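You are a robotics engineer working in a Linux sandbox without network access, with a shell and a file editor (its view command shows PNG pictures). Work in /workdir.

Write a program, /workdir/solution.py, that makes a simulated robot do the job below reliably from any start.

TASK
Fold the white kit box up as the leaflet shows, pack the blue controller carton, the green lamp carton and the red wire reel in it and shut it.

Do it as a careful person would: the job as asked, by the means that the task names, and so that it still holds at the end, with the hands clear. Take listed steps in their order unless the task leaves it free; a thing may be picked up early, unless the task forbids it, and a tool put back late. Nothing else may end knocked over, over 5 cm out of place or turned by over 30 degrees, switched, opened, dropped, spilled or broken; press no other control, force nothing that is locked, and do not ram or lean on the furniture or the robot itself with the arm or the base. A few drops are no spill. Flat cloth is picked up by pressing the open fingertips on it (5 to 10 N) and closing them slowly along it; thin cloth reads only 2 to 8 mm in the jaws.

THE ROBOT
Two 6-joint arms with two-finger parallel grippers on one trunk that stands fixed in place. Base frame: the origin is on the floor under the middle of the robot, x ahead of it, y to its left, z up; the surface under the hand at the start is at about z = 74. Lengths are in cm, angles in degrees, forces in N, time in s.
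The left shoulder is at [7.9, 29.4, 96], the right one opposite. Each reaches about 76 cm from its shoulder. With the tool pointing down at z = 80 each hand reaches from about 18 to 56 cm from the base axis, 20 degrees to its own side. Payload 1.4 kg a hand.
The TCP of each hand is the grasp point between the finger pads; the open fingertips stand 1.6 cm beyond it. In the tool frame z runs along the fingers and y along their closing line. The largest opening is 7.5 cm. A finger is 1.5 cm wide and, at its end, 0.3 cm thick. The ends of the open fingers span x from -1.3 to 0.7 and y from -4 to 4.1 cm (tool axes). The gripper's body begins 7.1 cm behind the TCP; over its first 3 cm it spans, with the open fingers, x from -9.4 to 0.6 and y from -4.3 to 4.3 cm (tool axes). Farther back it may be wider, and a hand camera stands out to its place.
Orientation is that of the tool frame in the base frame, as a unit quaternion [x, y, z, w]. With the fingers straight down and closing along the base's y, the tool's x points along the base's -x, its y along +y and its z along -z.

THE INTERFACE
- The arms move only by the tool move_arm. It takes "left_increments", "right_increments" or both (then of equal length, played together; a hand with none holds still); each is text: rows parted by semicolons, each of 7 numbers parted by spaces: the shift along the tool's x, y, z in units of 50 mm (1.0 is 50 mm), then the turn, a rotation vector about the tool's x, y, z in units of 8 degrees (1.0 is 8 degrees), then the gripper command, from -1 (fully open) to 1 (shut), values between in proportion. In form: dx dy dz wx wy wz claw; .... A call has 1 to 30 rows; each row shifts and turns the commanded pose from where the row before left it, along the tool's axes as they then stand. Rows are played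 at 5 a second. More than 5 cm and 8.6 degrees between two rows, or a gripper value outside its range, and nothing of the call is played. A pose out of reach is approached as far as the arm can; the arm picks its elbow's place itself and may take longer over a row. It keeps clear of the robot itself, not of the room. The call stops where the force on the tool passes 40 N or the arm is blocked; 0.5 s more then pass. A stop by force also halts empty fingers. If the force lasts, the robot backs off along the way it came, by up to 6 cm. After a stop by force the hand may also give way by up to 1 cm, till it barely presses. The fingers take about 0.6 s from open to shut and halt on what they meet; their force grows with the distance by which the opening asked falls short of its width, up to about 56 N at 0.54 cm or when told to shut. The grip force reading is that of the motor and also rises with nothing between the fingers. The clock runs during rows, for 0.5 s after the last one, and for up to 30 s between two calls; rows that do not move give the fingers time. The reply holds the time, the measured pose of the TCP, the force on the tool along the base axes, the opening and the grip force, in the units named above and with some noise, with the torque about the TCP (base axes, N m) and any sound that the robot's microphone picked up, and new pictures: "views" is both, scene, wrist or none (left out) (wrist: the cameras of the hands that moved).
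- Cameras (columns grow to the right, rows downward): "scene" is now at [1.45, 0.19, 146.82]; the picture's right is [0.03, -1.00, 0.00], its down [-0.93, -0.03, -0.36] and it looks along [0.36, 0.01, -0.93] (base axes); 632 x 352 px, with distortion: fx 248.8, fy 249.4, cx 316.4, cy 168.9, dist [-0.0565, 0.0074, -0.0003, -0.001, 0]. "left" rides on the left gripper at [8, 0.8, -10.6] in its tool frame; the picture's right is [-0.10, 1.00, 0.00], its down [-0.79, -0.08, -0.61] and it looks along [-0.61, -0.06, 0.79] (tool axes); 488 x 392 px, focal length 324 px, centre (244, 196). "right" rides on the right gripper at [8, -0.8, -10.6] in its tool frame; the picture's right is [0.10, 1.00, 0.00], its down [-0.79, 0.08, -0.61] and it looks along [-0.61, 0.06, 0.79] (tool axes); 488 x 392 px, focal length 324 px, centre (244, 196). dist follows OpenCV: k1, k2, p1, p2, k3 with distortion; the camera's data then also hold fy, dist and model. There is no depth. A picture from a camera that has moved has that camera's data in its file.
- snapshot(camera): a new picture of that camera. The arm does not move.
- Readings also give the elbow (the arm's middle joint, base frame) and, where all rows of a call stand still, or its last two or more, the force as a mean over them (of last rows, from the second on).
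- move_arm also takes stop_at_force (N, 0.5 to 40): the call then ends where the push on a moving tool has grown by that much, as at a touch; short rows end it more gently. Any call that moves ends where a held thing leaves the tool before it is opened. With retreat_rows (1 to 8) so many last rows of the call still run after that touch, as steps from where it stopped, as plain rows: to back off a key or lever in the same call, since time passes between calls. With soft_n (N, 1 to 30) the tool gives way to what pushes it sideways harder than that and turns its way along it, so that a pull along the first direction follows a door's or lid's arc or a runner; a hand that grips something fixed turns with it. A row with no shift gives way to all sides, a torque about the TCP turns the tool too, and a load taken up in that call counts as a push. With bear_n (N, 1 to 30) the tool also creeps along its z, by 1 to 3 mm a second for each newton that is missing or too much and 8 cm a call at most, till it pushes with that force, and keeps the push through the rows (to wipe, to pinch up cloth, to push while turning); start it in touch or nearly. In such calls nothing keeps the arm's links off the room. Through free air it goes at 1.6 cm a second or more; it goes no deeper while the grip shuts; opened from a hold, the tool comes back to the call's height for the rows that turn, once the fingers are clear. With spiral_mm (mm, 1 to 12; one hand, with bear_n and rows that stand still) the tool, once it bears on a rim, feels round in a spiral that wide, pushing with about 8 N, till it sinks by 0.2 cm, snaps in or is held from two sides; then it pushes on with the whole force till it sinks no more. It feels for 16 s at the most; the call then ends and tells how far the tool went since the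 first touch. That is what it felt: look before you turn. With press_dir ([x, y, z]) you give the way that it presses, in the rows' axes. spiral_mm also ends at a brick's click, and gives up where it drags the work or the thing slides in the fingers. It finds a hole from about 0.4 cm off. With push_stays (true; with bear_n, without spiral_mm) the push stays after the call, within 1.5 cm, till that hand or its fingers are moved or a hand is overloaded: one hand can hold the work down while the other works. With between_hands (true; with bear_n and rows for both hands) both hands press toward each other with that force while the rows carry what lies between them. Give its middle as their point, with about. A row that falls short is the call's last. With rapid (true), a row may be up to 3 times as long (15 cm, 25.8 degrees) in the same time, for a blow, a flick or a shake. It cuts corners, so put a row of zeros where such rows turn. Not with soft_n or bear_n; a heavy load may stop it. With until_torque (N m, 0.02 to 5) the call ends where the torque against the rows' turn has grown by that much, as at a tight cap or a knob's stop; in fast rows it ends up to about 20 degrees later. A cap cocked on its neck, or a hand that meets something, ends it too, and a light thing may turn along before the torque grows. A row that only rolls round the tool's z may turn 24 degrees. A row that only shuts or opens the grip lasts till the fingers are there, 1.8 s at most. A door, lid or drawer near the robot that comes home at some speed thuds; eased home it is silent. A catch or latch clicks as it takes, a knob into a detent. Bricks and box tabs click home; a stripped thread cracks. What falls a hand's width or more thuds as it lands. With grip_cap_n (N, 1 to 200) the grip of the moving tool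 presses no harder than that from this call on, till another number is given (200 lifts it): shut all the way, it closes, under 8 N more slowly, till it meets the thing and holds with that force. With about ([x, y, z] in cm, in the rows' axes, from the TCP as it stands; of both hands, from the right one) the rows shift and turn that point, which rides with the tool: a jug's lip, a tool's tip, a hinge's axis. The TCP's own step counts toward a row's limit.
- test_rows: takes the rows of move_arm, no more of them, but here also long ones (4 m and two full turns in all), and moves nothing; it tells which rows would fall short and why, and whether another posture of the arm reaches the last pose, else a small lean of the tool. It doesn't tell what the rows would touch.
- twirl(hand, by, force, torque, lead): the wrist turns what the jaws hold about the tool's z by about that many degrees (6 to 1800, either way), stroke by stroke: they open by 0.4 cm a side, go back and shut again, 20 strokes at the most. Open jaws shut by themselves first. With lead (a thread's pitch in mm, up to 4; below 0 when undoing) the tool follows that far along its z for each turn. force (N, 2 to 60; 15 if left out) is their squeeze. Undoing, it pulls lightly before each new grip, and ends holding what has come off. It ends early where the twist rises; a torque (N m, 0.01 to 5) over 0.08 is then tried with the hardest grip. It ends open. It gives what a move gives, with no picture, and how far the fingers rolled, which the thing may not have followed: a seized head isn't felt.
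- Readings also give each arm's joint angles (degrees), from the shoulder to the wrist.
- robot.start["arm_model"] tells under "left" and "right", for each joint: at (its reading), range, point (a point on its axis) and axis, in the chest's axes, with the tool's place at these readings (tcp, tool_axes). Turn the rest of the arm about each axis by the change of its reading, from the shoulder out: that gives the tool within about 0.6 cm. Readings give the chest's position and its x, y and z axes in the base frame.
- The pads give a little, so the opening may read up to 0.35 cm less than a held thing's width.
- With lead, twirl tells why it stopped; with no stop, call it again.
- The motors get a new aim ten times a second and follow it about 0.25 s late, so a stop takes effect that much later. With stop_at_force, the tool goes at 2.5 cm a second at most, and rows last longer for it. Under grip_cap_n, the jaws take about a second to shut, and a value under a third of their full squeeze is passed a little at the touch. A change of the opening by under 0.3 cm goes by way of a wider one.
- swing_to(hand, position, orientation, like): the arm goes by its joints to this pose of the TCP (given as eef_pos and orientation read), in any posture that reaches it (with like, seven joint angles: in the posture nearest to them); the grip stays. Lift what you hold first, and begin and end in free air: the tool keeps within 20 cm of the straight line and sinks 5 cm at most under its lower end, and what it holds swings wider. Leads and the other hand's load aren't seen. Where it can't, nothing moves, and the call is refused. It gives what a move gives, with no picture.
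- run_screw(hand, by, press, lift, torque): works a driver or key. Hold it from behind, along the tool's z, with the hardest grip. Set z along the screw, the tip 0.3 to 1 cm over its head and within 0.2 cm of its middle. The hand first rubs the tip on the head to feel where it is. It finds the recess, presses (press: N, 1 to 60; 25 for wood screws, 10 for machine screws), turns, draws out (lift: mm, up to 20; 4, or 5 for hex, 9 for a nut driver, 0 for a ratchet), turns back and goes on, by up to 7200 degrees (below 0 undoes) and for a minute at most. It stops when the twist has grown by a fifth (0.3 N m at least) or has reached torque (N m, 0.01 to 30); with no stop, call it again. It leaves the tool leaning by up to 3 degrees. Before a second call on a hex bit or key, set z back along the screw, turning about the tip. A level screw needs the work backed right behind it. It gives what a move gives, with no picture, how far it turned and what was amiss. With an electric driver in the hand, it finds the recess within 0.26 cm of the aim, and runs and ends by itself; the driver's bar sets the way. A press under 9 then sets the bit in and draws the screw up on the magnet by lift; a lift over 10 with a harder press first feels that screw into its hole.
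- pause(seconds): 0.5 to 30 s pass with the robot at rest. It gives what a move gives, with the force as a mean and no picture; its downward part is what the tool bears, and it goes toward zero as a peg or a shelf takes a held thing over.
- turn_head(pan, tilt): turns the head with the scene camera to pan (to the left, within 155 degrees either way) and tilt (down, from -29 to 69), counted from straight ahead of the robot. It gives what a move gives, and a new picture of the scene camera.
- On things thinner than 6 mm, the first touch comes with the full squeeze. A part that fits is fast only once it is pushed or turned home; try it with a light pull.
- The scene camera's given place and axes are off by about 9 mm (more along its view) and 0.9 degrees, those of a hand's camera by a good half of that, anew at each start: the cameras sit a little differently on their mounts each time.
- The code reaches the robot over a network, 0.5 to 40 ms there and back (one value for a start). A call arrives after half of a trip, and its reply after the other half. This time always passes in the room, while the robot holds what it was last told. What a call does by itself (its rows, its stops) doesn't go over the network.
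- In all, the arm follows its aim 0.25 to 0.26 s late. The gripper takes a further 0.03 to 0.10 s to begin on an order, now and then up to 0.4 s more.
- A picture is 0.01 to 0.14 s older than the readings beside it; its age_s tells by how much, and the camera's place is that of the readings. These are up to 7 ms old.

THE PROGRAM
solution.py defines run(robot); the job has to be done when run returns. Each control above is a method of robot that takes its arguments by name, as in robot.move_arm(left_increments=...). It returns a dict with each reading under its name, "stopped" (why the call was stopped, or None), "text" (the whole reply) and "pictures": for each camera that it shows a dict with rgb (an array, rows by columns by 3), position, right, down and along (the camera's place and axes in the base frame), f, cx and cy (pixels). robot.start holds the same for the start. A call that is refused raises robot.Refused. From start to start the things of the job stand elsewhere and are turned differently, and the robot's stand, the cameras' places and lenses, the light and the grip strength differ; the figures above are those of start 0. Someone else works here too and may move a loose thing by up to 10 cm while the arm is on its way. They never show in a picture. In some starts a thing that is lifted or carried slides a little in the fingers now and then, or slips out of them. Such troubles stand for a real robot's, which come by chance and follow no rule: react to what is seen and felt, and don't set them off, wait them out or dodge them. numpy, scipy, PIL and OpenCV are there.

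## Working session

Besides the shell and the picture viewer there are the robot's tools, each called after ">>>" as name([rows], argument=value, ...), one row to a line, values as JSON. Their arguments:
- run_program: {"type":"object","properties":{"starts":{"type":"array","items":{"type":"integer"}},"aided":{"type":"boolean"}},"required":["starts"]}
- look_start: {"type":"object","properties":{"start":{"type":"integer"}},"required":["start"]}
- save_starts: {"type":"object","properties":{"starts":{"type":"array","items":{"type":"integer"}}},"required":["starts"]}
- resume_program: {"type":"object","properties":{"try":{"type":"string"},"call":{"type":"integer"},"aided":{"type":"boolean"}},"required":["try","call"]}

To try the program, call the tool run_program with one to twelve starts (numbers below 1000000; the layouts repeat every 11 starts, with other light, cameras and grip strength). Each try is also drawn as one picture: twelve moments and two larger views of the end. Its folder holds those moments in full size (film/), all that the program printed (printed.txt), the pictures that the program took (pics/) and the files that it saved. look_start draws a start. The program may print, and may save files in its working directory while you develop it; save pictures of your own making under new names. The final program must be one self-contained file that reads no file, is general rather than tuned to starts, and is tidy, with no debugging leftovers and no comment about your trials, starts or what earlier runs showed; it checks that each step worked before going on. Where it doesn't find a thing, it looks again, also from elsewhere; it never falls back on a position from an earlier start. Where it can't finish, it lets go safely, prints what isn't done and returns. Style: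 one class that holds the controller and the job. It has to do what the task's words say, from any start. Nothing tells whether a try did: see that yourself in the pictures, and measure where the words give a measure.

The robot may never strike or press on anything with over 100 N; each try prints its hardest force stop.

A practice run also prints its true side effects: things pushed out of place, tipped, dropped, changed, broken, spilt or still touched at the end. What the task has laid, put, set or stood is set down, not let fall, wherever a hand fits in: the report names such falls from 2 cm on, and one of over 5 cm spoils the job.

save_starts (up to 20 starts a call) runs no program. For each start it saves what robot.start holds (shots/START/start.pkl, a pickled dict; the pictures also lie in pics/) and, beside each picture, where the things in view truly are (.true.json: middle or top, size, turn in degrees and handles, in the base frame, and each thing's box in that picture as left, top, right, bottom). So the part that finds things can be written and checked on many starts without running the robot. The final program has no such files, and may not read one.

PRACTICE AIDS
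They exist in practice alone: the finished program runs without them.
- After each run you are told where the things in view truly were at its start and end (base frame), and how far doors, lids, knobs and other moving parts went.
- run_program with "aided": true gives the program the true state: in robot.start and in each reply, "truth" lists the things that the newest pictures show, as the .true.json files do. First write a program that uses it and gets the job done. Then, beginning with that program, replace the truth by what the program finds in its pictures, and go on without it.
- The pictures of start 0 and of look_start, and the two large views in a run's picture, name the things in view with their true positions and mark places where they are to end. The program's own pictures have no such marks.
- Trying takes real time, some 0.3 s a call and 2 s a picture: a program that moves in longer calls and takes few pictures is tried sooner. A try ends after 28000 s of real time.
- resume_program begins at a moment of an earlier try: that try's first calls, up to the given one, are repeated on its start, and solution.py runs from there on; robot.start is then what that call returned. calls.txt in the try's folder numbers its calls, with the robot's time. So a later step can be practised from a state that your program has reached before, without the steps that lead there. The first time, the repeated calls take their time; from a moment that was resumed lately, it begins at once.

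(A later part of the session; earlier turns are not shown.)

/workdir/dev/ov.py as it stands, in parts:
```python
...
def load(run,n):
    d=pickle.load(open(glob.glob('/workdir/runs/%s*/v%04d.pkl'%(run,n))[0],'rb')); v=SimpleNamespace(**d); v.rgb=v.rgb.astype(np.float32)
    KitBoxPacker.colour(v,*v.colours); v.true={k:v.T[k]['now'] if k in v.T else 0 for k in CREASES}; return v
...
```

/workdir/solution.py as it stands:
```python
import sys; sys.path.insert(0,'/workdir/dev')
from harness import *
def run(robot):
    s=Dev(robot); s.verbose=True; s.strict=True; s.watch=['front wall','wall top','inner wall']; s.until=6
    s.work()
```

```bash
cd /workdir; cat dev/mech.py
```

```text
"""experiment controller: mechanics with truth"""
import numpy as np, pickle, glob
from scipy.spatial.transform import Rotation
np.set_printoptions(precision=2,suppress=True,linewidth=200)
HANDS=('left','right'); SIGN={'left':1,'right':-1}; OTHER={'left':'right','right':'left'}
X,Y,Z=np.eye(3); JOINTS=[0,1,3,4,5,6]; STIFF=np.array([300,210,210,15,15.5,10.5]); TIP=1.6
SHORT={'left side':'LS','right side':'RS','left front ear':'LF','left back ear':'LB','right front ear':'RF','right back ear':'RB','front wall':'FW','wall top':'WT','inner wall':'IW','back wall':'BW','lid':'LID','left lid wing':'LW','right lid wing':'RW','lid flap':'FL'}
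def vec(*a): return np.array(a,float)
def unit(v): return np.asarray(v,float)/np.linalg.norm(v)
def turn(axis,deg):
    a=unit(axis);t=np.radians(deg);K=np.array([[0,-a[2],a[1]],[a[2],0,-a[0]],[-a[1],a[0],0]])
    return np.eye(3)+np.sin(t)*K+(1-np.cos(t))*K@K
def rotvec(R): return np.degrees(Rotation.from_matrix(R).as_rotvec())
def from_rotvec(w): return Rotation.from_rotvec(np.radians(w)).as_matrix()
def sin(a): return np.sin(np.radians(a))
def cos(a): return np.cos(np.radians(a))
def tool(camera,toward=X,lean=0):
    x=unit([camera[0],camera[1],0]); R=np.stack([x,np.cross(-Z,x),-Z],1)
    return turn(np.cross(Z,toward),lean)@R
class Trouble(Exception): pass
class M:
    def __init__(s,robot):
        s.robot=robot; s.f=open('log.txt','a'); s.n=0; s.T={}; s.read={}; s.model={}
        s.note(robot.start)
        for h in HANDS:
            m=robot.start['arm_model'][h]; ax=np.array(m['axis'])[JOINTS]; c=vec(0,0,96)
            s.model[h]=dict(at=np.array(m['at'])[JOINTS],range=np.array(m['range'])[JOINTS],point=np.array(m['point'])[JOINTS]+c,axis=ax/np.linalg.norm(ax,axis=1)[:,None],tcp=m['tcp']+c,axes=Rotation.from_matrix(np.array(m['tool_axes']).T).as_matrix())
        s.aim={h:s.pose(h) for h in HANDS}; s.jaws={h:7.5 for h in HANDS}; s.q={h:np.array(s.read[h+'_joint angles'])[JOINTS] for h in HANDS}
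        s.O=np.zeros(3); s.RB=np.eye(3)
    def P(s,*a): print(*a,file=s.f,flush=True)
    def note(s,r):
        s.read.update({k:v for k,v in r.items() if k not in('pictures','truth','arm_model')})
        if r.get('truth'):
            s.cur={}
            for t in r['truth']:
                k=t['name'].replace('white kit box ','').replace('white kit box','box'); k=SHORT.get(k,k.split()[0]); s.T[k]=t; s.cur[k]=t
        if r.get('pictures'): pickle.dump(r,open('r%03d.pkl'%s.n,'wb'))
    def call(s,name,**kw):
        if (getattr(s.robot,'dry',False) is True):
            s.n+=1
            for h in HANDS:
                p,R=s.aim[h]; s.read[h+'_eef_pos']=p-TIP*R[:,2]; s.read[h+'_orientation']=Rotation.from_matrix(R).as_quat()
                s.read[h+'_ft_force']=vec(0,0,26*(p[2]<74.45)); s.read[h+'_width']=s.jaws[h] or 5
            return {'stopped':None}
        r=getattr(s.robot,name)(**kw); s.n+=1; s.note(r)
        for l in r['text'].split('\n'):
            if name!='snapshot' and not any(l.startswith(k) for k in ('clock','left_','right_','chest','head pan','left joints','right joints','stops so far')): s.P('   !',s.n,l[:170])
        return r
    def save(s): pickle.dump({k:v for k,v in s.__dict__.items() if k not in('robot','f')},open('st%03d.pkl'%s.n,'wb'))
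    def load(s,run,n): s.__dict__.update(pickle.load(open(glob.glob('/workdir/runs/%s*/st%03d.pkl'%(run,n))[0],'rb')))
    def A(s):
        b=s.T['box']
        return 'box %.1f %.1f %.1f y%d t%d '%(*b['centre'],b['yaw'],b['tilt'])+' '.join('%s=%.0f'%(k,s.cur[k]['now']) for k in SHORT.values() if k in s.cur and abs(s.cur[k]['now'])>1.5 and (not getattr(s,'show',None) or k in s.show))
    def rep(s,tag,h):
        s.P(s.n,tag,h[0],(s.RB.T@(s.pose(h)[0]-s.O)).round(1),(s.RB.T@s.read[h+'_ft_force']).round(0),'w%.1f'%s.read[h+'_width'],s.A())
    def look(s,dry=None):
        if dry and (getattr(s.robot,'dry',False) is True): s.T['box']=dict(centre=[*dry[:2],74.1],yaw=dry[2],tilt=0)
        b=s.T['box']; s.O=vec(*b['centre'][:2],74); s.RB=turn(Z,b['yaw'])
    def at(s,*p): return s.O+s.RB@vec(*p)
    def pose(s,h):
        R=Rotation.from_quat(s.read[h+'_orientation']).as_matrix(); return np.array(s.read[h+'_eef_pos'])+TIP*R[:,2],R
    def forward(s,h,q):
        m=s.model[h]; R=np.eye(3); t=np.zeros(3); P=[]; A=[]
        for pt,ax,a in zip(m['point'],m['axis'],q-m['at']):
            P.append(R@pt+t); A.append(R@ax); Ri=turn(ax,a); t=t+R@(pt-Ri@pt); R=R@Ri
        Rt=R@m['axes']; tip=R@m['tcp']+t+TIP*Rt[:,2]
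        return tip,Rt,np.vstack([np.cross(A,tip-np.array(P)).T,np.array(A).T])
    def inverse(s,h,p,R,q):
        W=vec(1,1,1,20,20,20); lo,hi=s.model[h]['range'].T
        for _ in range(60):
            pc,Rc,J=s.forward(h,q); e=np.r_[p-pc,np.radians(rotvec(R@Rc.T))]*W
            if np.linalg.norm(e)<0.01: return q
            J=J*W[:,None]; d=np.degrees(np.linalg.solve(J.T@J+0.5*np.eye(6),J.T@e))
            q=np.clip(q+d*min(1,20/abs(d).max()),lo+1,hi-1)
        return q if np.linalg.norm(e)<0.1 else None
    def rows(s,h,path,step,ang):
        rows=[]; p,R=s.aim[h]; q=s.q[h]; w=s.jaws[h]
        for p1,R1,*rest in path:
            if rest: w=rest[0]
            wv=rotvec(R.T@R1); n=int(max(1,np.ceil(np.linalg.norm(p1-p)/step),np.ceil(np.linalg.norm(wv)/ang)))
            a=p-TIP*R[:,2]; Ra=R
            for k in range(1,n+1):
                Rb=R@from_rotvec(wv*k/n); pb=p+(p1-p)*k/n; b=pb-TIP*Rb[:,2]
                q1=s.inverse(h,pb,Rb,q)
                if q1 is None: raise Trouble('%s cannot reach %s z=%s from %s'%(h,pb,Rb[:,2],q))
                q=q1; rows.append([*(Ra.T@(b-a)/5),*(wv/n/8),1-w/3.75]); a,Ra=b,Rb
            p,R=p1,R1
        return rows,(p,R),q,w
    def move(s,paths,step=3.5,ang=8,hold=0,**kw):
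        plans={h:s.rows(h,p,step,ang) for h,p in paths.items()}; n=max(len(p[0]) for p in plans.values())+hold
        for h,(rows,aim,q,w) in plans.items():
            rows+=[[0]*6+[1-w/3.75]]*(n-len(rows)); s.aim[h],s.q[h],s.jaws[h]=aim,q,w
        for i in range(0,n,30):
            r=s.call('move_arm',**{h+'_increments':';'.join(' '.join('%.5f'%v for v in row) for row in p[0][i:i+30]) for h,p in plans.items()},**kw)
            bad=r['stopped'] or 'out of reach' in r.get('text','')
            if bad:
                for h in (HANDS if r['stopped'] else plans): s.aim[h]=s.pose(h); s.q[h]=np.array(s.read[h+'_joint angles'])[JOINTS]
                break
        s.save(); return not bad
    def go(s,h,*path,**kw): return s.move({h:path},**kw)
    def grip(s,h,w,cap=200): return s.go(h,(*s.aim[h],w),hold=1 if w else 4,grip_cap_n=cap)
    def settle(s,h):
        p=s.aim[h]; s.aim[h]=s.pose(h); s.go(h,p,hold=1)
    def loaded(s,h,p,R,F,at=None):
        q=s.inverse(h,p,R,s.q[h])
        if q is None: raise Trouble('%s cannot press at %s z=%s'%(h,p,R[:,2]))
        J=s.forward(h,q)[2]; arm=np.zeros(3) if at is None else at-p
        tau=J.T@np.r_[F/100,np.cross(arm/100,F)]
        return s.forward(h,q+np.degrees(tau/STIFF))[:2]
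    def touch(s,h,p,R,dz=0.6):
        s.go(h,(p+dz*Z,R),step=1.5); f0=s.read[h+'_ft_force'][2]
        while s.read[h+'_ft_force'][2]-f0<4.5 and dz>-1.5:
            dz-=0.25; s.go(h,(p+dz*Z,R))
        return dz
    def press(s,h,p,R,F,at=None):
        dz=s.touch(h,p,R)
        ff=0; dz+=0.1
        for _ in range(4):
            miss=F-s.read[h+'_ft_force'][2]
            if abs(miss)<2.5 or (getattr(s.robot,'dry',False) is True): break
            ff+=0.65*miss; s.go(h,s.loaded(h,p+dz*Z,R,-ff*Z,at),step=0.4)
        return dz,ff
    def up(s,h,z=86,w=None):
        p,R=s.aim[h]; return (vec(p[0],p[1],max(z,p[2])),R,s.jaws[h] if w is None else w)
    def home(s,*hands,z=86):
        s.move({h:[s.up(h,z),(vec(32,SIGN[h]*32,90),tool(-X))] for h in hands})
    # ---- job
    def carry_item(s,h,name,to,yaw=None):
        t=s.T[name]; c=vec(*t['centre'][:2],74); cam=turn(Z,t['yaw'])@X if name!='red' else -X
        out=unit(vec(c[0]-6,c[1]-30*SIGN[h],0)); d=np.hypot(c[0]-6,c[1]-30*SIGN[h])
        if cam@out>0: cam=-cam
        R=tool(cam,-out,max(0,(d-46.5)*2.2))
        s.go(h,(c+6*Z,R,7.5),(c+0.5*Z,R)); s.go(h,(c+0.5*Z,R,0),hold=5,grip_cap_n=12)
        s.go(h,(c+1.3*Z,R),(vec(*to,75.3),R),(vec(*to,74.5),R),step=2.5); s.go(h,(vec(*to,74.5),R,7.5),hold=2); s.go(h,s.up(h,82))
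    def drag(s,h,to):
        s.look(); R=tool(-X,Y*SIGN[h],15); p=s.at(0,0,0.3)
        s.go(h,(p+5*Z,R,0)); dz,ff=s.press(h,p,R,10); d=vec(*to,74)-s.O
        for k in np.linspace(0,1,int(np.linalg.norm(d)/4)+2)[1:]:
            s.go(h,s.loaded(h,p+dz*Z+k*d,R,-ff*Z+6*unit(d)),step=1)
        s.go(h,(s.pose(h)[0]+4*Z,R)); s.rep('drag',h)
    def pinch(s,h,hinge,u,L,cap=17,top=35,F=27):
        v=np.cross(Z,u); cam=-v if v[0]>0 else v; T=lambda a:tool(cam,u,a)
        w=L+1.5; inner=hinge-0.7*u+0.3*Z
        def mid(a,w,inner): R=T(a); return inner+w/2*R[:,1]*np.sign(R[:,1]@u),R
        s.go(h,(mid(4,w,inner)[0]+8*Z,T(0),w),(mid(4,w,inner)[0]+1.5*Z,T(4)),hold=2); s.settle(h)
        dz,ff=s.press(h,*mid(4,w,inner),F,inner); s.rep('press',h)
        inner=inner+dz*Z
        s.go(h,(*s.loaded(h,*mid(4,L+0.6,inner),-ff*Z,inner),0),hold=6,grip_cap_n=cap); s.rep('pinch',h)
        ok=True
        for a in np.linspace(4,-top,10)[1:]:
            w=s.read[h+'_width']; inner=hinge-max(0,w+0.15-L)*u+(0.3+dz)*Z
            ok=s.go(h,s.loaded(h,*mid(a,w,inner),-ff*Z,inner),ang=1.5) and s.read[h+'_width']>L-1.5
            if not ok: break
        s.call('pause',seconds=2); s.rep('rolled',h)
        inner=hinge-0.4*u+(1.2+dz)*Z
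        s.go(h,(*mid(a,L+1.5,inner),L+1.5),hold=2,step=0.7); s.go(h,(hinge+L/2*u+6*Z,T(0))); s.rep('free',h)
        return ok
    def hold(s,h,p,lean=30,F=26,z=8):
        R=tool(-X,Y*SIGN[h],lean); s.go(h,(p+z*Z-z*0.3*R[:,2],R,0),grip_cap_n=200); s.go(h,(p+1.5*Z,R),hold=2); s.settle(h); s.press(h,p,R,F); s.rep('hold',h)
    def fold(s,h,hinge,u,L,peak,r=3.4,first=True):
        v=np.cross(Z,u); cam=-v if v[0]>0 else v
        def arc(a,r=r): return hinge+r*cos(a)*u+(0.15+r*sin(a))*Z,tool(cam,u,np.interp(a,[0,40,70,130,180],[42,38,25,10,10]))
        out=hinge+(L+2)*u
        s.go(h,(out+6*Z,arc(0)[1])); s.grip(h,0); s.go(h,(out+1.2*Z,arc(0)[1]),hold=2); s.settle(h); dz=s.touch(h,out+0.2*Z,arc(0)[1],0.9); s.P('dz',dz,s.pose(h)[0][2]-74)
        s.go(h,(out+(dz+0.75)*Z,arc(0)[1]),(hinge+(L-0.9)*u+(dz+0.75)*Z,arc(0)[1]),step=0.7); s.rep('under',h); hinge=hinge+(dz+0.4)*Z
        s.go(h,arc(20,L-1.1),arc(35,(L-1.1+r)/2),*[arc(a) for a in np.linspace(50,peak,8)],step=0.7,ang=4); s.rep('peak',h); s.call('pause',seconds=3); s.rep('peak',h)
        s.go(h,*[arc(a) for a in np.linspace(peak,70,6)],(hinge+3*u+4*Z,arc(70)[1]),(hinge+3*u+9*Z,arc(70)[1]),step=0.9,ang=5); s.rep('rest',h)
    def span(s,h,poses):
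        q=s.model[h]['at']*0+[0,40,80,45,90,0]; n=0
        for p,R in poses:
            if n==0:
                az=np.degrees(np.arctan2(p[1]-30*SIGN[h],p[0]-6)); q[0]=-az*SIGN[h]; q[5]=SIGN[h]*((np.degrees(np.arctan2(R[1,0],R[0,0]))-az)%360-180)
                if abs(q[5])>125: return 0
            q=s.inverse(h,p,R,q)
            if q is None or abs(q[5])>112: break
            n+=1
        return n
    def travel(s,h,p,R,w,z=86):
        """over the top, rolling by way of the wrist's middle"""
        p0,R0=s.aim[h]; mid=(p0+p)/2; mid[2]=z; a,b=vec(*p0[:2],max(z,p0[2])),vec(*p[:2],z)
        def roll(p,R): return (np.degrees(np.arctan2(R[1,0],R[0,0])-np.arctan2(p[1]-30*SIGN[h],p[0]-6)))%360
        r=(roll(p0,R0)+roll(p,R))/2+np.degrees(np.arctan2(mid[1]-30*SIGN[h],mid[0]-6))
        s.go(h,(a,R0),(mid,tool((cos(r),sin(r))),w),(b,R),(p,R),hold=2)
    def carry(s,to,yaw):
        O,y0=s.O,np.degrees(np.arctan2(s.RB[1,0],s.RB[0,0])); dy=(yaw-y0+180)%360-180; best=None
        for lean in (0,15,-15,25,-25):
          for h in HANDS:
            for sx in (-1,1):
                for y in (0,-3,3):
                    for c in (-1,1):
                        path=[(O+(vec(*to,74)-O)*k+turn(Z,y0+dy*k)@vec(sx*8.65,y,2.7),tool(turn(Z,y0+dy*k)@Y*c,turn(Z,y0+dy*k)@Y,lean)) for k in np.linspace(0,1,11)]
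                        n=s.span(h,[(path[0][0]+7.5*Z,path[0][1])]+path+[(path[-1][0]+7.5*Z,path[-1][1])])
                        if best is None or n>best[0]: best=n,h,path,sx,y,c,lean
          if best[0]==13: break
        n,h,path=best[:3]; s.P('carry',n,h,best[3:]); path=path[:n-1]
        s.travel(h,path[0][0]+4*Z,path[0][1],4,z=84); s.settle(h); s.go(h,path[0]); s.grip(h,0,20)
        s.go(h,*path,step=1.5,ang=5,hold=2); s.grip(h,3); s.go(h,s.up(h,83)); s.rep('carried',h); return h
    def ear(s,h,name,sx,sy,peak=138,r=3.3,deep=2.2):
        hinge=s.at(sx*8.65,sy*6.3,5.1-deep); a0=s.T[name]['now']
        def at(a,c):
            d=turn(Z,sx*sy*a)@(s.RB[:,1]*sy); return hinge+(r+1.3*(c>0))*d,tool(d*c)
        for _ in range(3):
            angles=np.linspace(a0,peak,18)
            n,c=max((s.span(h,[at(a,c) for a in angles]),c) for c in (1,-1)); top=angles[n-1]
            p,R=at(a0,c); s.travel(h,p+3.5*Z,R,3.5,z=82); s.settle(h); s.go(h,(p,R)); s.grip(h,0,45); s.rep('ear %d'%c,h)
            s.go(h,*[at(a,c) for a in angles[:n]],ang=8); s.call('pause',seconds=1.5); s.rep('peak %d'%top,h)
            a0=0.667*(top-18)
            s.go(h,*[at(a,c) for a in np.linspace(top,a0,5)],ang=8); s.grip(h,2.2); s.go(h,s.up(h,82)); s.rep('rest',h)
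            if top==peak: break
    def front(s,h):
        u=-s.RB[:,1]; hinge=s.at(0,-6.65,0); v=np.cross(Z,u); cam=-v if v[0]>0 else v; L=10.65
        def dirn(a): return cos(a)*u+sin(a)*Z
        def arc(a,r): return hinge+0.15*Z+r*dirn(a),tool(cam,u,np.interp(a,[0,40,70,100],[42,38,25,15]))
        out=hinge+(L+2)*u
        s.go(h,(out+6*Z,arc(0,0)[1])); s.grip(h,0); s.go(h,(out+1.2*Z,arc(0,0)[1]),hold=2); s.settle(h); dz=s.touch(h,out+0.2*Z,arc(0,0)[1],0.9); s.P('dz',dz,s.pose(h)[0][2]-74)
        s.go(h,(out+(dz+0.75)*Z,arc(0,0)[1]),(hinge+(L-1.1)*u+(dz+0.75)*Z,arc(0,0)[1]),step=0.7); s.rep('under',h)
        for A in ([10,20],[30,40],[50,60],[70,80],[90,100]):
            s.go(h,*[arc(a,np.interp(a,[0,30,100],[9.5,9,8.8])) for a in A],step=0.7,ang=4); s.rep('up %d'%A[-1],h)
    def roll(s,h):
        u=-s.RB[:,1]; hinge=s.at(0,-6.65,0); v=np.cross(Z,u); cam=-v if v[0]>0 else v
        def dirn(a): return cos(a)*u+sin(a)*Z
        def pose(t,w=None):
            r=np.interp(t,[30,90,180],[3.1,3.6,3.9]); inner=hinge+5.25*Z+0.7*dirn(90+t/2)+r*dirn(90+t)+0.15*dirn(t)
            lean=np.interp(t,[90,150],[15,0]); R=tool(cam,u,lean)
            if w is None: w=((hinge-inner)@u+0.15)/cos(lean)
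            return inner+w/2*R[:,1]*np.sign(R[:,1]@u),R,w
        s.go(h,pose(35,0),step=0.7)
        s.go(h,*[pose(35,w) for w in np.arange(0.5,6.1,0.5)],hold=1); s.rep('open',h)
        s.go(h,*[pose(t,6) for t in (50,65,80,90)],step=0.6); s.rep('90',h)
        s.go(h,pose(100,5.5),pose(110,5),step=0.6); s.rep('110',h)
        for T in ([120,130],[140,150],[158,166],[173,180]):
            s.go(h,*[pose(t) for t in T],step=0.6,grip_cap_n=30); s.rep('%d'%T[-1],h)
        s.call('snapshot',camera='left'); s.call('snapshot',camera='right')
        s.grip(h,0,30); s.rep('shut',h); s.grip(h,2.5); s.rep('open',h); s.go(h,s.up(h,83),views='both'); s.rep('up',h)
    def form(s,h,inside=False):
        u=-s.RB[:,1]; H=s.at(0.5,-6.65,0.15); v=np.cross(Z,u); cam=-v if v[0]>0 else v
        def dirn(a): return cos(a)*u+sin(a)*Z
        def pose(a,lean,back=0):
            I=H+4.3*dirn(a)+0.15*dirn(a+90); w=(H+5.1*dirn(a)-I)@dirn(-lean)+0.15
            return I+w/2*dirn(-lean)+back*dirn(90-lean),tool(cam,u,lean)
        a0=s.T['FW']['now']; l0=90-a0-7
        if not inside: s.go(h,(*pose(a0,l0,8.5),3),hold=2); s.settle(h); s.go(h,pose(a0,l0),step=1.2,hold=1); s.rep('in',h)
        s.grip(h,0,30); s.rep('gripped',h)
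        for a,l,F in ((30,l0,5),(22,l0,9),(15,40,10),(13,28,10),(12,15,10),(11,2,10),(10,-10,10)):
            s.go(h,s.loaded(h,*pose(a,l),-F*Z),ang=3,step=0.5); s.rep('form %d %d'%(a,l),h)
        s.call('pause',seconds=2); s.rep('form',h); s.call('snapshot',camera=h)
        s.go(h,pose(20,-5),pose(35,0),ang=4,step=0.7); s.grip(h,3); s.go(h,pose(42,-5,3),pose(42,-10,8),step=1.2); s.rep('formed',h)
    def roll2(s,h):
        u=-s.RB[:,1]; H=s.at(0,-6.65,0.15); v=np.cross(Z,u); cam=-v if v[0]>0 else v
        def dirn(a): return cos(a)*u+sin(a)*Z
        def pose(a,t,w=None):
            r=np.interp(t,[30,90,180],[3.1,3.3,3.9]); inner=H+5.1*dirn(a)+0.7*dirn(a+np.interp(t,[60,120,180],[45,85,90]))+r*dirn(a+t)+0.15*dirn(a+t-90)
            lean=np.interp(t,[60,90,150],[20,15,0]); R=tool(cam,u,lean)
            if w is None: w=((H-inner)@u+0.15)/cos(lean)
            return inner+w/2*R[:,1]*np.sign(R[:,1]@u),R,w
        p,R,w=pose(22,60,5.5); s.go(h,(p+6*Z,R,w),(p,R),hold=1); s.settle(h)
        for a,t in ((45,60),(60,70),(75,78),(90,85)): s.go(h,pose(a,t,5.5),step=0.7); s.rep('raise %d'%a,h)
        s.go(h,pose(90,98,5),pose(90,110,4.6),step=0.6); s.rep('110',h)
        for T in ([120,130],[140,150],[158,166],[173,180]):
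            s.go(h,*[pose(90,t) for t in T],step=0.6,grip_cap_n=30); s.rep('%d'%T[-1],h)
        s.grip(h,0,30); s.rep('shut',h); s.call('snapshot',camera='left'); s.grip(h,2.5); s.rep('open',h)
    def follow(s,h,steps,tag='',tol=0.45,**kw):
        bias=getattr(s,'bias',np.zeros(3))
        for k,(p,R,F) in enumerate(steps):
            want=p+0.08*F*[1,1,0]
            for _ in range(4):
                s.go(h,s.loaded(h,want+bias,R,F),step=0.7,ang=4,**kw); err=(want-s.pose(h)[0])*[1,1,0]
                if getattr(s.robot,'dry',False) is True: break
                bias=bias+0.8*err*min(1,2/np.linalg.norm(err)); s.rep(tag+' %d e=%s'%(k,(s.RB.T@err)[:2].round(1)),h)
                if np.linalg.norm(err)<tol+0.3: break
        s.bias=bias
    def fold2(s,h,hinge,u,L,peak,r=3.0,T=18):
        v=np.cross(Z,u); cam=-v if v[0]>0 else v
        def arc(a,r=r): return hinge+r*cos(a)*u+(0.15+r*sin(a))*Z+0.3*(sin(a)*u-cos(a)*Z)*(a>30),tool(cam,u,np.interp(a,[0,40,70,130,180],[42,38,25,10,10])),T/r*(cos(a)*Z-sin(a)*u)
        out=hinge+(L+2)*u
        s.go(h,(out+6*Z,arc(0)[1])); s.grip(h,0); s.go(h,(out+1.2*Z,arc(0)[1]),hold=2); s.settle(h); dz=s.touch(h,out+0.2*Z,arc(0)[1],0.9); s.P('dz',dz,s.pose(h)[0][2]-74)
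        s.go(h,(out+(dz+0.75)*Z,arc(0)[1]),(hinge+(L-0.9)*u+(dz+0.75)*Z,arc(0)[1]),step=0.7); s.rep('under',h); hinge=hinge+(dz+0.5)*Z
        s.go(h,arc(20,L-1.1)[:2],step=0.7); s.bias=np.zeros(3)
        s.follow(h,[arc(a) for a in np.linspace(40,peak,7)],'arc'); s.call('pause',seconds=3); s.rep('peak',h)
        s.go(h,*[arc(a)[:2] for a in np.linspace(peak,70,6)],(hinge+3*u+4*Z,arc(70)[1]),(hinge+3*u+9*Z,arc(70)[1]),step=0.9,ang=5); s.rep('rest',h)
    def pack(s,h,name,to,along):
        t=s.T[name]; c=vec(*t['centre'][:2],74); best=None
        for k in (1,-1):
            cam=turn(Z,t['yaw'])@X*k if name!='red' else -X
            for k2 in (1,-1):
                a=[(c+z*Z,tool(cam)) for z in (8,0.5,8)]; b=[(to+z*Z,tool(along*k2)) for z in (9,0.8)]
                n=s.span(h,a)+s.span(h,b)
                if best is None or n>best[0]: best=n,a,b
        n,a,b=best; s.P(name,n)
        s.travel(h,*a[0],7.5,z=83); s.settle(h); s.go(h,a[1]); s.go(h,(*a[1],0),hold=5,grip_cap_n=12); w=s.read[h+'_width']
        s.travel(h,*b[0],0,z=83); s.settle(h); s.go(h,b[1],step=1.5,hold=2); s.rep('down',h); s.grip(h,w+1.0); s.go(h,s.up(h,83)); s.P(s.RB.T@(s.T[name]['centre']-s.O),s.T[name]['yaw'])
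    def lid(s):
        u=s.RB[:,1]; h='right'; cam=s.RB[:,0]; H=s.at(0,6.65,0.15)
        def dirn(a): return cos(a)*u+sin(a)*Z
        def wing(a): return H+8.2*cam+11.5*dirn(a)+1.7*dirn(a+90),tool(u,u,0)
        p,R=wing(0); s.travel(h,p+4*Z,R,3.5,z=83); s.settle(h); s.go(h,(p,R)); s.grip(h,0,12); s.rep('wing',h)
        for A in ((8,16),(24,32),(40,48),(53,58)): s.go(h,*[wing(a) for a in A],step=1.2); s.rep('lift',h)
        s.call('pause',seconds=1.5); s.rep('lifted',h)
        s.go(h,*[wing(a) for a in np.linspace(58,27,4)],step=1.2); s.grip(h,3); p,R=s.aim[h]; s.go(h,(p-4.5*R[:,2],R),(s.at(6,24,15),tool(u+cam,u,20)),(s.at(0,30,11),tool(cam,u,42))); s.grip(h,0); s.rep('free',h)
        def arc(t,r,lean):
            b=min(t,90); n=dirn(t+90); return H+5.1*dirn(b)+r*dirn(t)-0.3*n,tool(cam,u,lean),20/(r+5.1*(t<=90))*n
        def flank(t,d=4):
            R=tool(cam,u,42); return H+17.15*dirn(t)+d*R[:,2]-(0.2+0.19*d)*dirn(138),R,1.2*dirn(t+90)
        p,R,_=flank(20); s.go(h,(p+5*u,R),(p,R),step=2); s.rep('under',h); s.bias=np.zeros(3)
        s.go(h,*[flank(t)[:2] for t in (30,40,50,58)],step=1.2); s.rep('flank',h)
        s.follow(h,[arc(*a) for a in ((70,7.5,42),(80,6.5,40),(90,6,35),(100,6,30),(112,6,25),(124,6,20),(133,6,20))],'arc')
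        s.call('snapshot',camera='scene'); s.call('snapshot',camera='right'); s.save()
        s.follow(h,[arc(144,5.5,20)],'shut'); s.P('TUCK',s.n); s.save()
    def tuck(s):
        u=s.RB[:,1]; h='right'; cam=s.RB[:,0]; H=s.at(0,6.65,5.25); o='left'
        def dirn(a): return cos(a)*u+sin(a)*Z
        def arc(t,r=5.5,F=None): n=dirn(t+90); return H+r*dirn(t)-0.3*n,tool(cam,u,20),(F or 18/r)*n
        R=tool(cam,-u,22); p,R0=s.aim[o]; p=s.pose(o)[0]
        s.go(o,(p+0.7*Z,s.pose(o)[1]),(s.at(0,-10.5,8.5),R),step=1); s.rep('holder off',o)
        s.follow(h,[arc(151)],'shut')
        hinge=H+12.25*dirn(151)
        def push(f): return hinge+4.3*dirn(151+f)+1.6*R[:,2]-0.55*dirn(22),R,3.8*max(0,f-55)/48*dirn(151+f+90)
        s.go(o,(push(50)[0]-1.2*u+0.5*Z,R),hold=1); s.settle(o); s.rep('ready',o); rb=s.bias; s.bias=np.zeros(3)
        s.follow(o,[push(f) for f in (58,70,82,94,106)],'tuck'); s.bias=rb
        s.call('snapshot',camera='left')
        s.follow(h,[arc(156),arc(160,F=5),arc(164,F=7),arc(168,F=8)],'shut'); s.rep('left',o)
        s.go(o,(s.at(0,-8,7),R),(s.at(0,-14,12),R),step=1); s.rep('left off',o)
        s.follow(h,[arc(173,F=8),arc(178,F=8),arc(182,F=8)],'shut'); s.call('pause',seconds=2); s.rep('down',h)
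        s.go(h,s.up(h,84),step=1); s.rep('off',h); s.home('left','right'); s.call('pause',seconds=15); s.call('snapshot',camera='scene'); s.rep('end',h)
```

```bash
cd /workdir; cut -c1-170 runs/056_start2/log.txt | tail -75; cat runs/045*/solution.py | head -60
```

```text
427 fold_front/pinch l[  0.5 -14.4   1.6] F[ 1 -3 24] w4.3 FW=-0 WT=4 IW=37 B36.1,2.9,-179 t0
428 fold_front/pinch l[  0.2 -14.6   2.8] F[1 0 0] w6.4 FW=0 WT=-1 IW=13 B35.6,2.2,178 t0
429 fold_front/pinch l[  0.4 -15.3   7.2] F[-3  1  0] w6.4 FW=0 WT=-1 IW=13 B35.6,2.2,178 t0
431 look l 0.82 box [  36.3    1.8 -182.7] err [ 0.7 -0.4 -0.7] FW=3(0) IW=0(13) RS=85 RF=88 RB=89 LS=90(83) LF=83 LB=86
432 approach/travel l[  0.2 -14.8   7.3] F[0 0 1] w6.4 FW=0 WT=-1 IW=13 B35.6,2.2,178 t0
434 look l 0.82 box [  36.3    1.9 -182.5] err [ 0.7 -0.3 -0.5] FW=3(0) IW=0(13) RS=85 RF=87 RB=89 LS=89(83) LF=83 LB=86
435 pinch/settle l[  0.1 -14.9   1.7] F[1 1 0] w6.4 FW=0 WT=-1 IW=13 B35.6,2.2,178 t0
436 pinch/settle l[  0.1 -15.    1.4] F[1 1 1] w6.4 FW=0 WT=-1 IW=13 B35.6,2.2,178 t0
437 pinch/press l[  0.2 -15.1   0.3] F[0 1 1] w6.4 FW=0 WT=-1 IW=13 B35.6,2.2,178 t0
438 pinch/press l[  0.3 -15.1  -0.2] F[-4  0 24] w6.4 FW=-0 WT=1 IW=13 B35.6,2.2,178 t0
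439 fold_front/pinch l[  0.3 -15.1  -0.2] F[-1 -4 22] w6.3 FW=-0 WT=1 IW=13 B35.6,2.2,178 t0
440 fold_front/pinch l[  0.3 -14.7  -0.2] F[-1 -3 22] w5.4 FW=-0 WT=1 IW=13 B35.6,2.3,178 t0
441 fold_front/pinch l[  0.3 -14.7   0. ] F[-1 -4 22] w5.3 FW=-0 WT=1 IW=18 B35.6,2.3,178 t0
442 fold_front/pinch l[  0.3 -14.6   0.2] F[ 0 -3 22] w5.3 FW=-0 WT=2 IW=22 B35.6,2.3,178 t0
443 fold_front/pinch l[  0.5 -14.7   0.4] F[-4  0 22] w5.0 FW=-0 WT=2 IW=26 B35.6,2.3,178 t0
444 fold_front/pinch l[  0.4 -14.6   0.6] F[-2 -1 22] w5.0 FW=-0 WT=2 IW=31 B35.6,2.3,178 t0
445 fold_front/pinch l[  0.4 -14.5   0.8] F[-1  1 22] w5.0 FW=-0 WT=3 IW=35 B35.6,2.3,178 t0
446 fold_front/pinch l[  0.4 -14.4   1. ] F[-1  1 23] w4.9 FW=-0 WT=4 IW=39 B35.6,2.3,178 t0
447 fold_front/pinch l[  0.4 -14.3   1.1] F[-1  1 22] w4.9 FW=-0 WT=4 IW=44 B35.6,2.3,178 t0
448 fold_front/pinch l[  0.4 -14.5   1.3] F[ 0  0 20] w4.4 FW=-0 WT=3 IW=48 B35.6,2.3,178 t0
449 fold_front/pinch l[  0.4 -14.3   1.5] F[ 1 -1 25] w4.1 FW=-0 WT=3 IW=54 B35.6,2.3,178 t0
450 fold_front/pinch l[  0.4 -14.3   1.5] F[ 2 -2 24] w4.1 FW=-0 WT=3 IW=54 B35.6,2.3,178 t0
451 fold_front/pinch l[  0.1 -14.7   2.7] F[ 0  1 -2] w6.4 FW=0 WT=-1 IW=26 B35.3,1.7,175 t0
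452 fold_front/pinch l[  0.2 -15.4   7.1] F[-2  2  1] w6.4 FW=0 WT=-1 IW=26 B35.3,1.7,175 t0
454 look l 0.76 box [  35.9    1.3 -185. ] err [ 0.6 -0.4  0. ] IW=22(26) RS=85 RF=87 RB=89 LS=87(79) LF=83 LB=86
455 retire/travel FW=0 WT=-1 IW=26 B35.3,1.7,175 t0
456 approach/travel r[-0.3  2.3  9.2] F[1 1 1] w0.0 FW=0 WT=-1 IW=26 B35.3,1.7,175 t0
458 look r 0.75 box [  35.9    1.4 -184.8] err [ 0.6 -0.3  0.2] IW=21(26) RS=85 RF=87 RB=89 LS=86(79) LF=84 LB=85
459 hold/settle r[-0.1  1.7  1.8] F[0 1 1] w0.0 FW=0 WT=-1 IW=26 B35.3,1.7,175 t0
460 hold/settle r[-0.   1.5  1.4] F[3 2 1] w0.0 FW=0 WT=-1 IW=26 B35.3,1.7,175 t0
461 hold/press r[0.1 1.5 0.5] F[0 0 1] w0.0 FW=0 WT=-1 IW=26 B35.3,1.7,175 t0
462 hold/press r[ 0.2  1.7 -0.1] F[-2  3 23] w0.0 FW=0 WT=-1 IW=26 B35.3,1.7,175 t0
463 slip_under/travel l[  0.3 -18.9   1.9] F[0 0 2] w0.0 FW=0 WT=-1 IW=26 B35.3,1.7,175 t0
464 slip_under/settle l[  0.3 -18.9   0.4] F[ 2 -1  1] w0.0 FW=0 WT=-1 IW=26 B35.3,1.7,175 t0
465 slip_under/settle l[  0.  -18.9   0.3] F[3 1 2] w0.0 FW=0 WT=-1 IW=26 B35.3,1.7,175 t0
466 raise_wall/slip_under l[  0.5 -16.5   0. ] F[-2 -1 -1] w0.0 FW=0 WT=-1 IW=26 B35.3,1.7,175 t0
467 fold_front/raise_wall l[ 0.4 -5.2  8.8] F[ 1 -3  2] w0.0 FW=79 WT=8 IW=44 B35.3,1.7,175 t0
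468 fold_front/raise_wall l[ 0.4 -5.2  8.7] F[ 2 -2  1] w0.0 FW=79 WT=8 IW=44 B35.3,1.7,175 t0
469 fold_front/raise_wall l[ -0.1 -16.1   8.1] F[ 0  0 -2] w0.0 FW=39 WT=1 IW=28 B35.2,1.7,175 t0
470 fold_front/raise_wall FW=39 WT=1 IW=28 B35.2,1.7,175 t0
472 look l 0.55 box [  35.8    1.4 -184.7] err [ 0.6 -0.3  0.3] FW=43(39) IW=24(28) RS=85 RF=86 RB=89 LS=87(79) LF=84 LB=85
473 form_top/travel l[  0.2 -15.3   9.7] F[0 0 2] w3.0 FW=39 WT=1 IW=28 B35.2,1.7,175 t0
474 form_top/settle l[  0.3 -14.8   8.8] F[ 0 -1  1] w3.0 FW=39 WT=1 IW=28 B35.2,1.7,175 t0
475 form_top/settle l[  0.2 -14.7   8.7] F[2 0 0] w3.0 FW=39 WT=1 IW=28 B35.2,1.7,175 t0
476 fold_front/form_top l[ 0.  -9.8  3.2] F[1 0 2] w3.0 FW=39 WT=1 IW=28 B35.2,1.8,175 t0
477 form_top/grip l[-0.  -9.6  3.2] F[ 1 -1  2] w0.3 FW=49 WT=1 IW=4 B35.2,1.8,175 t0
478 fold_front/form_top l[ 0.  -9.9  2.8] F[ 3 -3 11] w0.3 FW=45 WT=2 IW=5 B35.2,1.8,175 t0
479 fold_front/form_top l[  0.  -10.3   2.3] F[-1 -5 15] w0.3 FW=38 WT=8 IW=5 B35.2,1.8,175 t0
480 fold_front/form_top l[  0.1 -10.6   1.8] F[-1 -8 19] w0.4 FW=31 WT=13 IW=8 B35.2,1.7,175 t0
481 fold_front/form_top l[  0.  -10.8   1.6] F[-4 -9 19] w0.7 FW=27 WT=30 IW=10 B35.2,1.7,175 t0
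482 fold_front/form_top l[  0.1 -11.3   0.9] F[-1 -5 11] w0.9 FW=14 WT=59 IW=11 B35.2,1.7,175 t0
483 fold_front/form_top l[  0.1 -11.3   0.8] F[ 0 -3 10] w0.9 FW=12 WT=77 IW=10 B35.2,1.7,175 t0
484 fold_front/form_top l[  0.2 -11.7   0.5] F[ 1 -5  5] w0.3 FW=4 WT=81 IW=19 B35.2,1.7,175 t0
485 fold_front/form_top l[  0.1 -11.8   0.5] F[ 2 -4  5] w0.3 r[ 0.2  1.7 -0.2] F[-2  3 22] w0.0 FW=4 WT=82 IW=19 B35.2,1.7,175 t0
486 fold_front/form_top l[  0.1 -11.2   2.6] F[-2  1  0] w0.3 FW=27 WT=58 IW=10 B35.2,1.7,175 t0
487 form_top/grip l[  0.1 -10.6   2.5] F[-3  1 -2] w3.0 FW=26 WT=44 IW=14 B35.2,1.7,175 t0
488 fold_front/form_top l[-0.1 -8.5 10.8] F[ 1 -1 -1] w3.0 FW=26 WT=45 IW=19 B35.2,1.7,175 t0
489 fold_front/form_top l[  0.2 -15.9  13.8] F[-3  0  0] w3.0 FW=26 WT=45 IW=19 B35.2,1.7,175 t0
491 look l 0.65 box [  35.8    1.5 -184.8] err [ 0.6 -0.2  0.2] FW=25 WT=45 IW=23(19) RS=85 RF=86 RB=89 LS=86(79) LF=84 LB=85
492 roll_over/travel l[  0.4 -15.1   7.7] F[-1  0  1] w5.5 FW=26 WT=45 IW=19 B35.2,1.8,175 t0
493 roll_over/settle l[  0.2 -15.    4.7] F[-1  1  1] w5.5 FW=26 WT=45 IW=19 B35.2,1.8,175 t0
494 roll_over/settle l[  0.1 -14.8   4.6] F[ 3 -1  1] w5.5 FW=26 WT=45 IW=19 B35.2,1.8,175 t0
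495 fold_front/roll_over l[ 0.5 -5.5  5.2] F[ 2 -2  2] w5.5 FW=75 WT=68 IW=31 B35.2,1.8,175 t0
496 fold_front/roll_over l[ 0.4 -5.   4.8] F[ 4 -2  4] w5.2 FW=80 WT=68 IW=34 B35.2,1.8,175 t0
497 fold_front/roll_over l[ 0.4 -4.7  4.3] F[ 3 -2  5] w4.8 FW=86 WT=68 IW=35 B35.2,1.8,175 t0
498 fold_front/roll_over l[ 0.4 -4.7  3.7] F[ 3 -3  5] w4.1 FW=90 WT=76 IW=37 B35.2,1.8,175 t0
499 fold_front/roll_over l[ 0.4 -4.9  3.2] F[ 3 -3  5] w3.8 FW=90 WT=83 IW=40 B35.2,1.8,175 t0
500   ! the left forearm leant on something, up to 9 N
500 fold_front/roll_over l[ 0.4 -5.1  3.1] F[ 4 -3  4] w3.5 FW=88 WT=87 IW=42 B35.2,1.8,175 t0
501   ! left hand out of reach, approached as far as the arm can: row 1 (row 1: the arm would meet the other arm; short by 0.4 cm and 3.0 degrees)
501   ! the left forearm leant on something, up to 11 N
501 fold_front/roll_over l[ 0.3 -5.3  3. ] F[ 4 -5  3] w2.8 FW=90 WT=92 IW=44 B35.2,1.8,175 t0
501 TROUBLE the left hand was stopped: out of reach ['fold_front', 'roll_over', 'go']
501 <lambda> l[ 0.3 -5.3  3. ] F[ 4 -5  3] w2.8 FW=90 WT=92 IW=44 B35.2,1.8,175 t0
501 FAILED RuntimeError(Trouble('the left hand was stopped: out of reach')) [('<lambda>', 1466), ('persist', 61), ('persist', 550), ('logged', 59)]
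import sys; sys.path.insert(0,'/workdir/dev')
from mech import *
def run(robot):
    s=M(robot); s.load('035',347); s.show=['BW','LID','FL','LW','RW','LB','RB']
    def clear(o,u): p,R=s.aim[o]; s.go(o,(p+2*Z,R),(p+9*Z-2*u,R)); s.home('left','right'); s.call('snapshot',camera='scene'); s.rep('done',o)
    u=s.RB[:,1]; s.fold2('right',s.at(0,24,0),u,4.2,103); clear('left',u)
    s.look((38.2,2.7,-178)); h=s.carry((48,0),90); s.home(h); s.call('snapshot',camera='scene'); s.look((48,0,90))
    for h,sx in (('left',1),('right',-1)):
        u=s.RB[:,0]*sx; o=OTHER[h]
        for _ in range(3):
            ok=s.pinch(h,s.at(8.2*sx,19.2,0),u,3.95); s.look()
            if ok: break
        s.go(h,(s.at(17*sx,18.5,8),tool(-X,u,30)))
        s.hold(o,s.at(-1*sx,18,0.3),lean=25)
        s.fold2(h,s.at(8.2*sx,18.5,0),u,3.95,168); clear(o,u); s.look()
    h=s.carry((37,3),-180); s.travel(h,vec(32,32*SIGN[h],90),tool(-X),0); s.call('snapshot',camera='scene'); s.look((37,3,-180))
    s.hold('left',s.at(0,-6.2,5.4),F=20,lean=30)
    s.ear('right','LB',-1,1,peak=162); s.ear('right','RB',1,1,peak=162)
    s.travel('right',vec(32,-32,90),tool(-X),0); p,R=s.aim['left']; s.go('left',(p-5*R[:,2],R)); s.home('left'); s.call('snapshot',camera='scene'); s.look(); s.rep('EARS','left')
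    s.pack('left','blue',s.at(-4.3,0.5,0),s.RB[:,1]); s.travel('left',vec(32,32,90),tool(-X),0)
    s.pack('right','green',s.at(3.7,-3.1,0),s.RB[:,0])
    s.pack('right','red',s.at(3.5,1.5,0),s.RB[:,1]); s.travel('right',vec(32,-32,90),tool(-X),0); s.call('snapshot',camera='scene'); s.look(); s.save()
    s.P('LID',s.n); s.show=['BW','LID','FL']
    h='left'; p=s.at(0,-6.3,5.4); R=tool(-X,Y,32)
    s.go(h,(p+6*Z,R,0),grip_cap_n=200); s.go(h,(p+1.5*Z,R),hold=2); s.settle(h); dz,ff=s.press(h,p,R,26); s.rep('hold',h)
    s.go(h,s.loaded(h,p+dz*Z,R,-ff*Z+4*s.RB[:,1]),step=0.4); s.rep('hold',h)
    s.lid(); s.look(); s.tuck()
```

```bash
cd /workdir; cat dev/ov.py dev/lk.py dev/offline.py; grep -n "item red" runs/049_start9/log.txt; python3 - <<'E'
import pickle,numpy as np,cv2
ims=[]
for n in (38,50):
    v=pickle.load(open('runs/049_start9/v%04d.pkl'%n,'rb')); im=v['rgb'].copy()
    c,_=cv2.findContours(v['mask'],cv2.RETR_LIST,cv2.CHAIN_APPROX_SIMPLE); cv2.drawContours(im,c,-1,(255,0,255),1); ims.append(im)
cv2.imwrite('tmp/a.png',np.hstack(ims)[...,::-1])
E
```

```text
"""overlay: ov.py run n[,n] [est|true]"""
import sys,glob; sys.path.insert(0,'/workdir/dev')
from harness import *
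def load(run,n):
    d=pickle.load(open(glob.glob('/workdir/runs/%s*/v%04d.pkl'%(run,n))[0],'rb')); v=SimpleNamespace(**d); v.rgb=v.rgb.astype(np.float32)
    KitBoxPacker.colour(v,*v.colours); v.true={k:v.T[k]['now'] if k in v.T else 0 for k in CREASES}; return v
def overlay(v,box,bend,scale=2,size=(480,400),edges=True):
    fr=panel_frames(box,bend); im=(255*(np.clip(v.rgb,0,255)/255)**0.8).astype(np.uint8); im[v.mask>0]=im[v.mask>0]*0.7+[0,0,60]
    if v.name=='scene': scale*=2.2
    c=project(v,fr[1][0]+fr[0][0]@vec(0,4,2))*scale if v.name=='scene' else vec(244,196)*scale
    im=cv2.resize(im,None,fx=scale,fy=scale,interpolation=cv2.INTER_CUBIC)
    if edges:
        w,px,nm,kd=visible_edges(fr,v,np.arange(len(EDGE_POINT))); sh,cl=find_edges(v,px,nm,kd,2)
        for p,s_,k in zip(px,sh,cl): cv2.circle(im,tuple(((p+0.5)*scale).astype(int)),1,(0,200,0) if k>0.25 and abs(s_)<1.5 else (255,0,0),-1)
    return cv2.getRectSubPix(im,size,tuple(map(float,c)))
if __name__=='__main__':
    ims=[]
    for n in sys.argv[2].split(','):
        v=load(sys.argv[1],int(n)); mode=sys.argv[3] if len(sys.argv)>3 else 'true'
        ims.append(overlay(v,v.box,v.true if mode=='true' else v.bend,1.25,(610,490),mode!='none'))
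    ims+=[0*ims[0]]*(len(ims)%2)
    cv2.imwrite('/workdir/tmp/a.png',np.vstack([np.hstack(ims[i:i+2]) for i in range(0,len(ims),2)])[...,::-1])
"""replay looks offline: lk.py run 'n,n' 'LS:0:111,...' """
import sys; sys.path.insert(0,'/workdir/dev')
from ov import *
LONG={v:k for k,v in SH.items()}
class Off(Dev):
    def __init__(s,run,ns,start='true'):
        s.vs=[load(run,n) for n in ns]; v=s.vs[0]; s.box=v.box; s.T=v.T; s.bend={k:a*(abs(a)>3) for k,a in (v.true if start=='true' else v.bend).items()}; s.f=sys.stdout; s.n=ns[0]; s.colours={v.name:v.colours for v in s.vs}
    def view(s,name): return next(v for v in s.vs if v.name==name)
if __name__=='__main__':
    ims=[]
    for spec in sys.argv[2:]:
        ns,ch=spec.split('/'); s=Off(sys.argv[1],[int(n) for n in ns.split(',')]); t=time.time()
        ch={LONG[c.split(':')[0]]:tuple(map(int,c.split(':')[1:])) for c in ch.split(',') if c}
        for k,(lo,hi) in ch.items(): s.bend[k]=0. if lo<=0 else lo
        s.working=ch; f=s.look(*[v.name for v in s.vs[:-1]],moved=1); print('   %.1fs'%(time.time()-t))
        ims+=[overlay(c,s.box,s.bend,1.25,(610,490)) for c in f.cameras]
    ims=ims[:4]; ims+=[0*ims[0]]*(len(ims)%2)
    cv2.imwrite('/workdir/tmp/a.png',np.vstack([np.hstack(ims[i:i+2]) for i in range(0,len(ims),2)])[...,::-1])
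"""survey + item finding on saved pictures"""
import sys; sys.path.insert(0,'/workdir/dev')
from harness import *
os.chdir('/workdir/tmp')
class Fake:
    Refused=KeyError
    def __init__(s,st):
        s.start=pickle.load(open('/workdir/runs/046_start%d/r000.pkl'%st,'rb')); s.r=pickle.load(open('/workdir/runs/046_start%d/r002.pkl'%st,'rb'))
    def __getattr__(s,k): return lambda **kw:s.r
for st in (0,2,14,17):
    s=Dev(Fake(st)); s.f=sys.stdout; t=time.time(); s.survey(); print(time.time()-t); v=s.view('scene')
    for n in ITEMS: s.find_item(v,n)
    print(time.time()-t)
    im=v.rgb[...,::-1].astype(np.uint8).copy(); im[v.mask>0]//=2; cv2.imwrite('a.png',cv2.resize(im,None,fx=2,fy=2))
5:35 item red  s [ 30.1 -31.    0. ] err [-0.1 -0.   0. ]
6:36 item red  s [ 30.1 -31.    0. ] err [-0.1 -0.   0. ]
7:38 item red  r [ 61.7 -42.    0. ] err [ 31.5 -11.    0. ]
10:48 item red  s [ 30.1 -31.    0. ] err [-0.1 -0.   0. ]
11:50 item red  r [ 42.6 -11.8   0. ] err [12.4 19.2  0. ]
12:52 item red  r [35.6 -1.1  0. ] err [ 5.4 29.9  0. ]
13:54 item red  r [30.  22.4  0. ] err [-0.2 53.4  0. ]
14:57 item red  l [63.8 16.2  0. ] err [33.6 47.2  0. ]
17:67 item red  s [ 30.1 -31.    0. ] err [-0.1 -0.   0. ]
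18:69 item red  r [ 62.3 -42.2   0. ] err [ 32.1 -11.2   0. ]
21:79 item red  s [ 30.1 -31.    0. ] err [-0.1 -0.   0. ]
22:81 item red  r [ 42.6 -11.8   0. ] err [12.4 19.2  0. ]
23:83 item red  r [44.3 12.   0. ] err [14.1 43.   0. ]
24:86 item red  l [ 46.6 -12.8   0. ] err [16.4 18.2  0. ]
25:89 item red  r [49.3 10.2  0. ] err [19.1 41.2  0. ]
26:92 item red  l [63.4  1.2  0. ] err [33.2 32.2  0. ]
```

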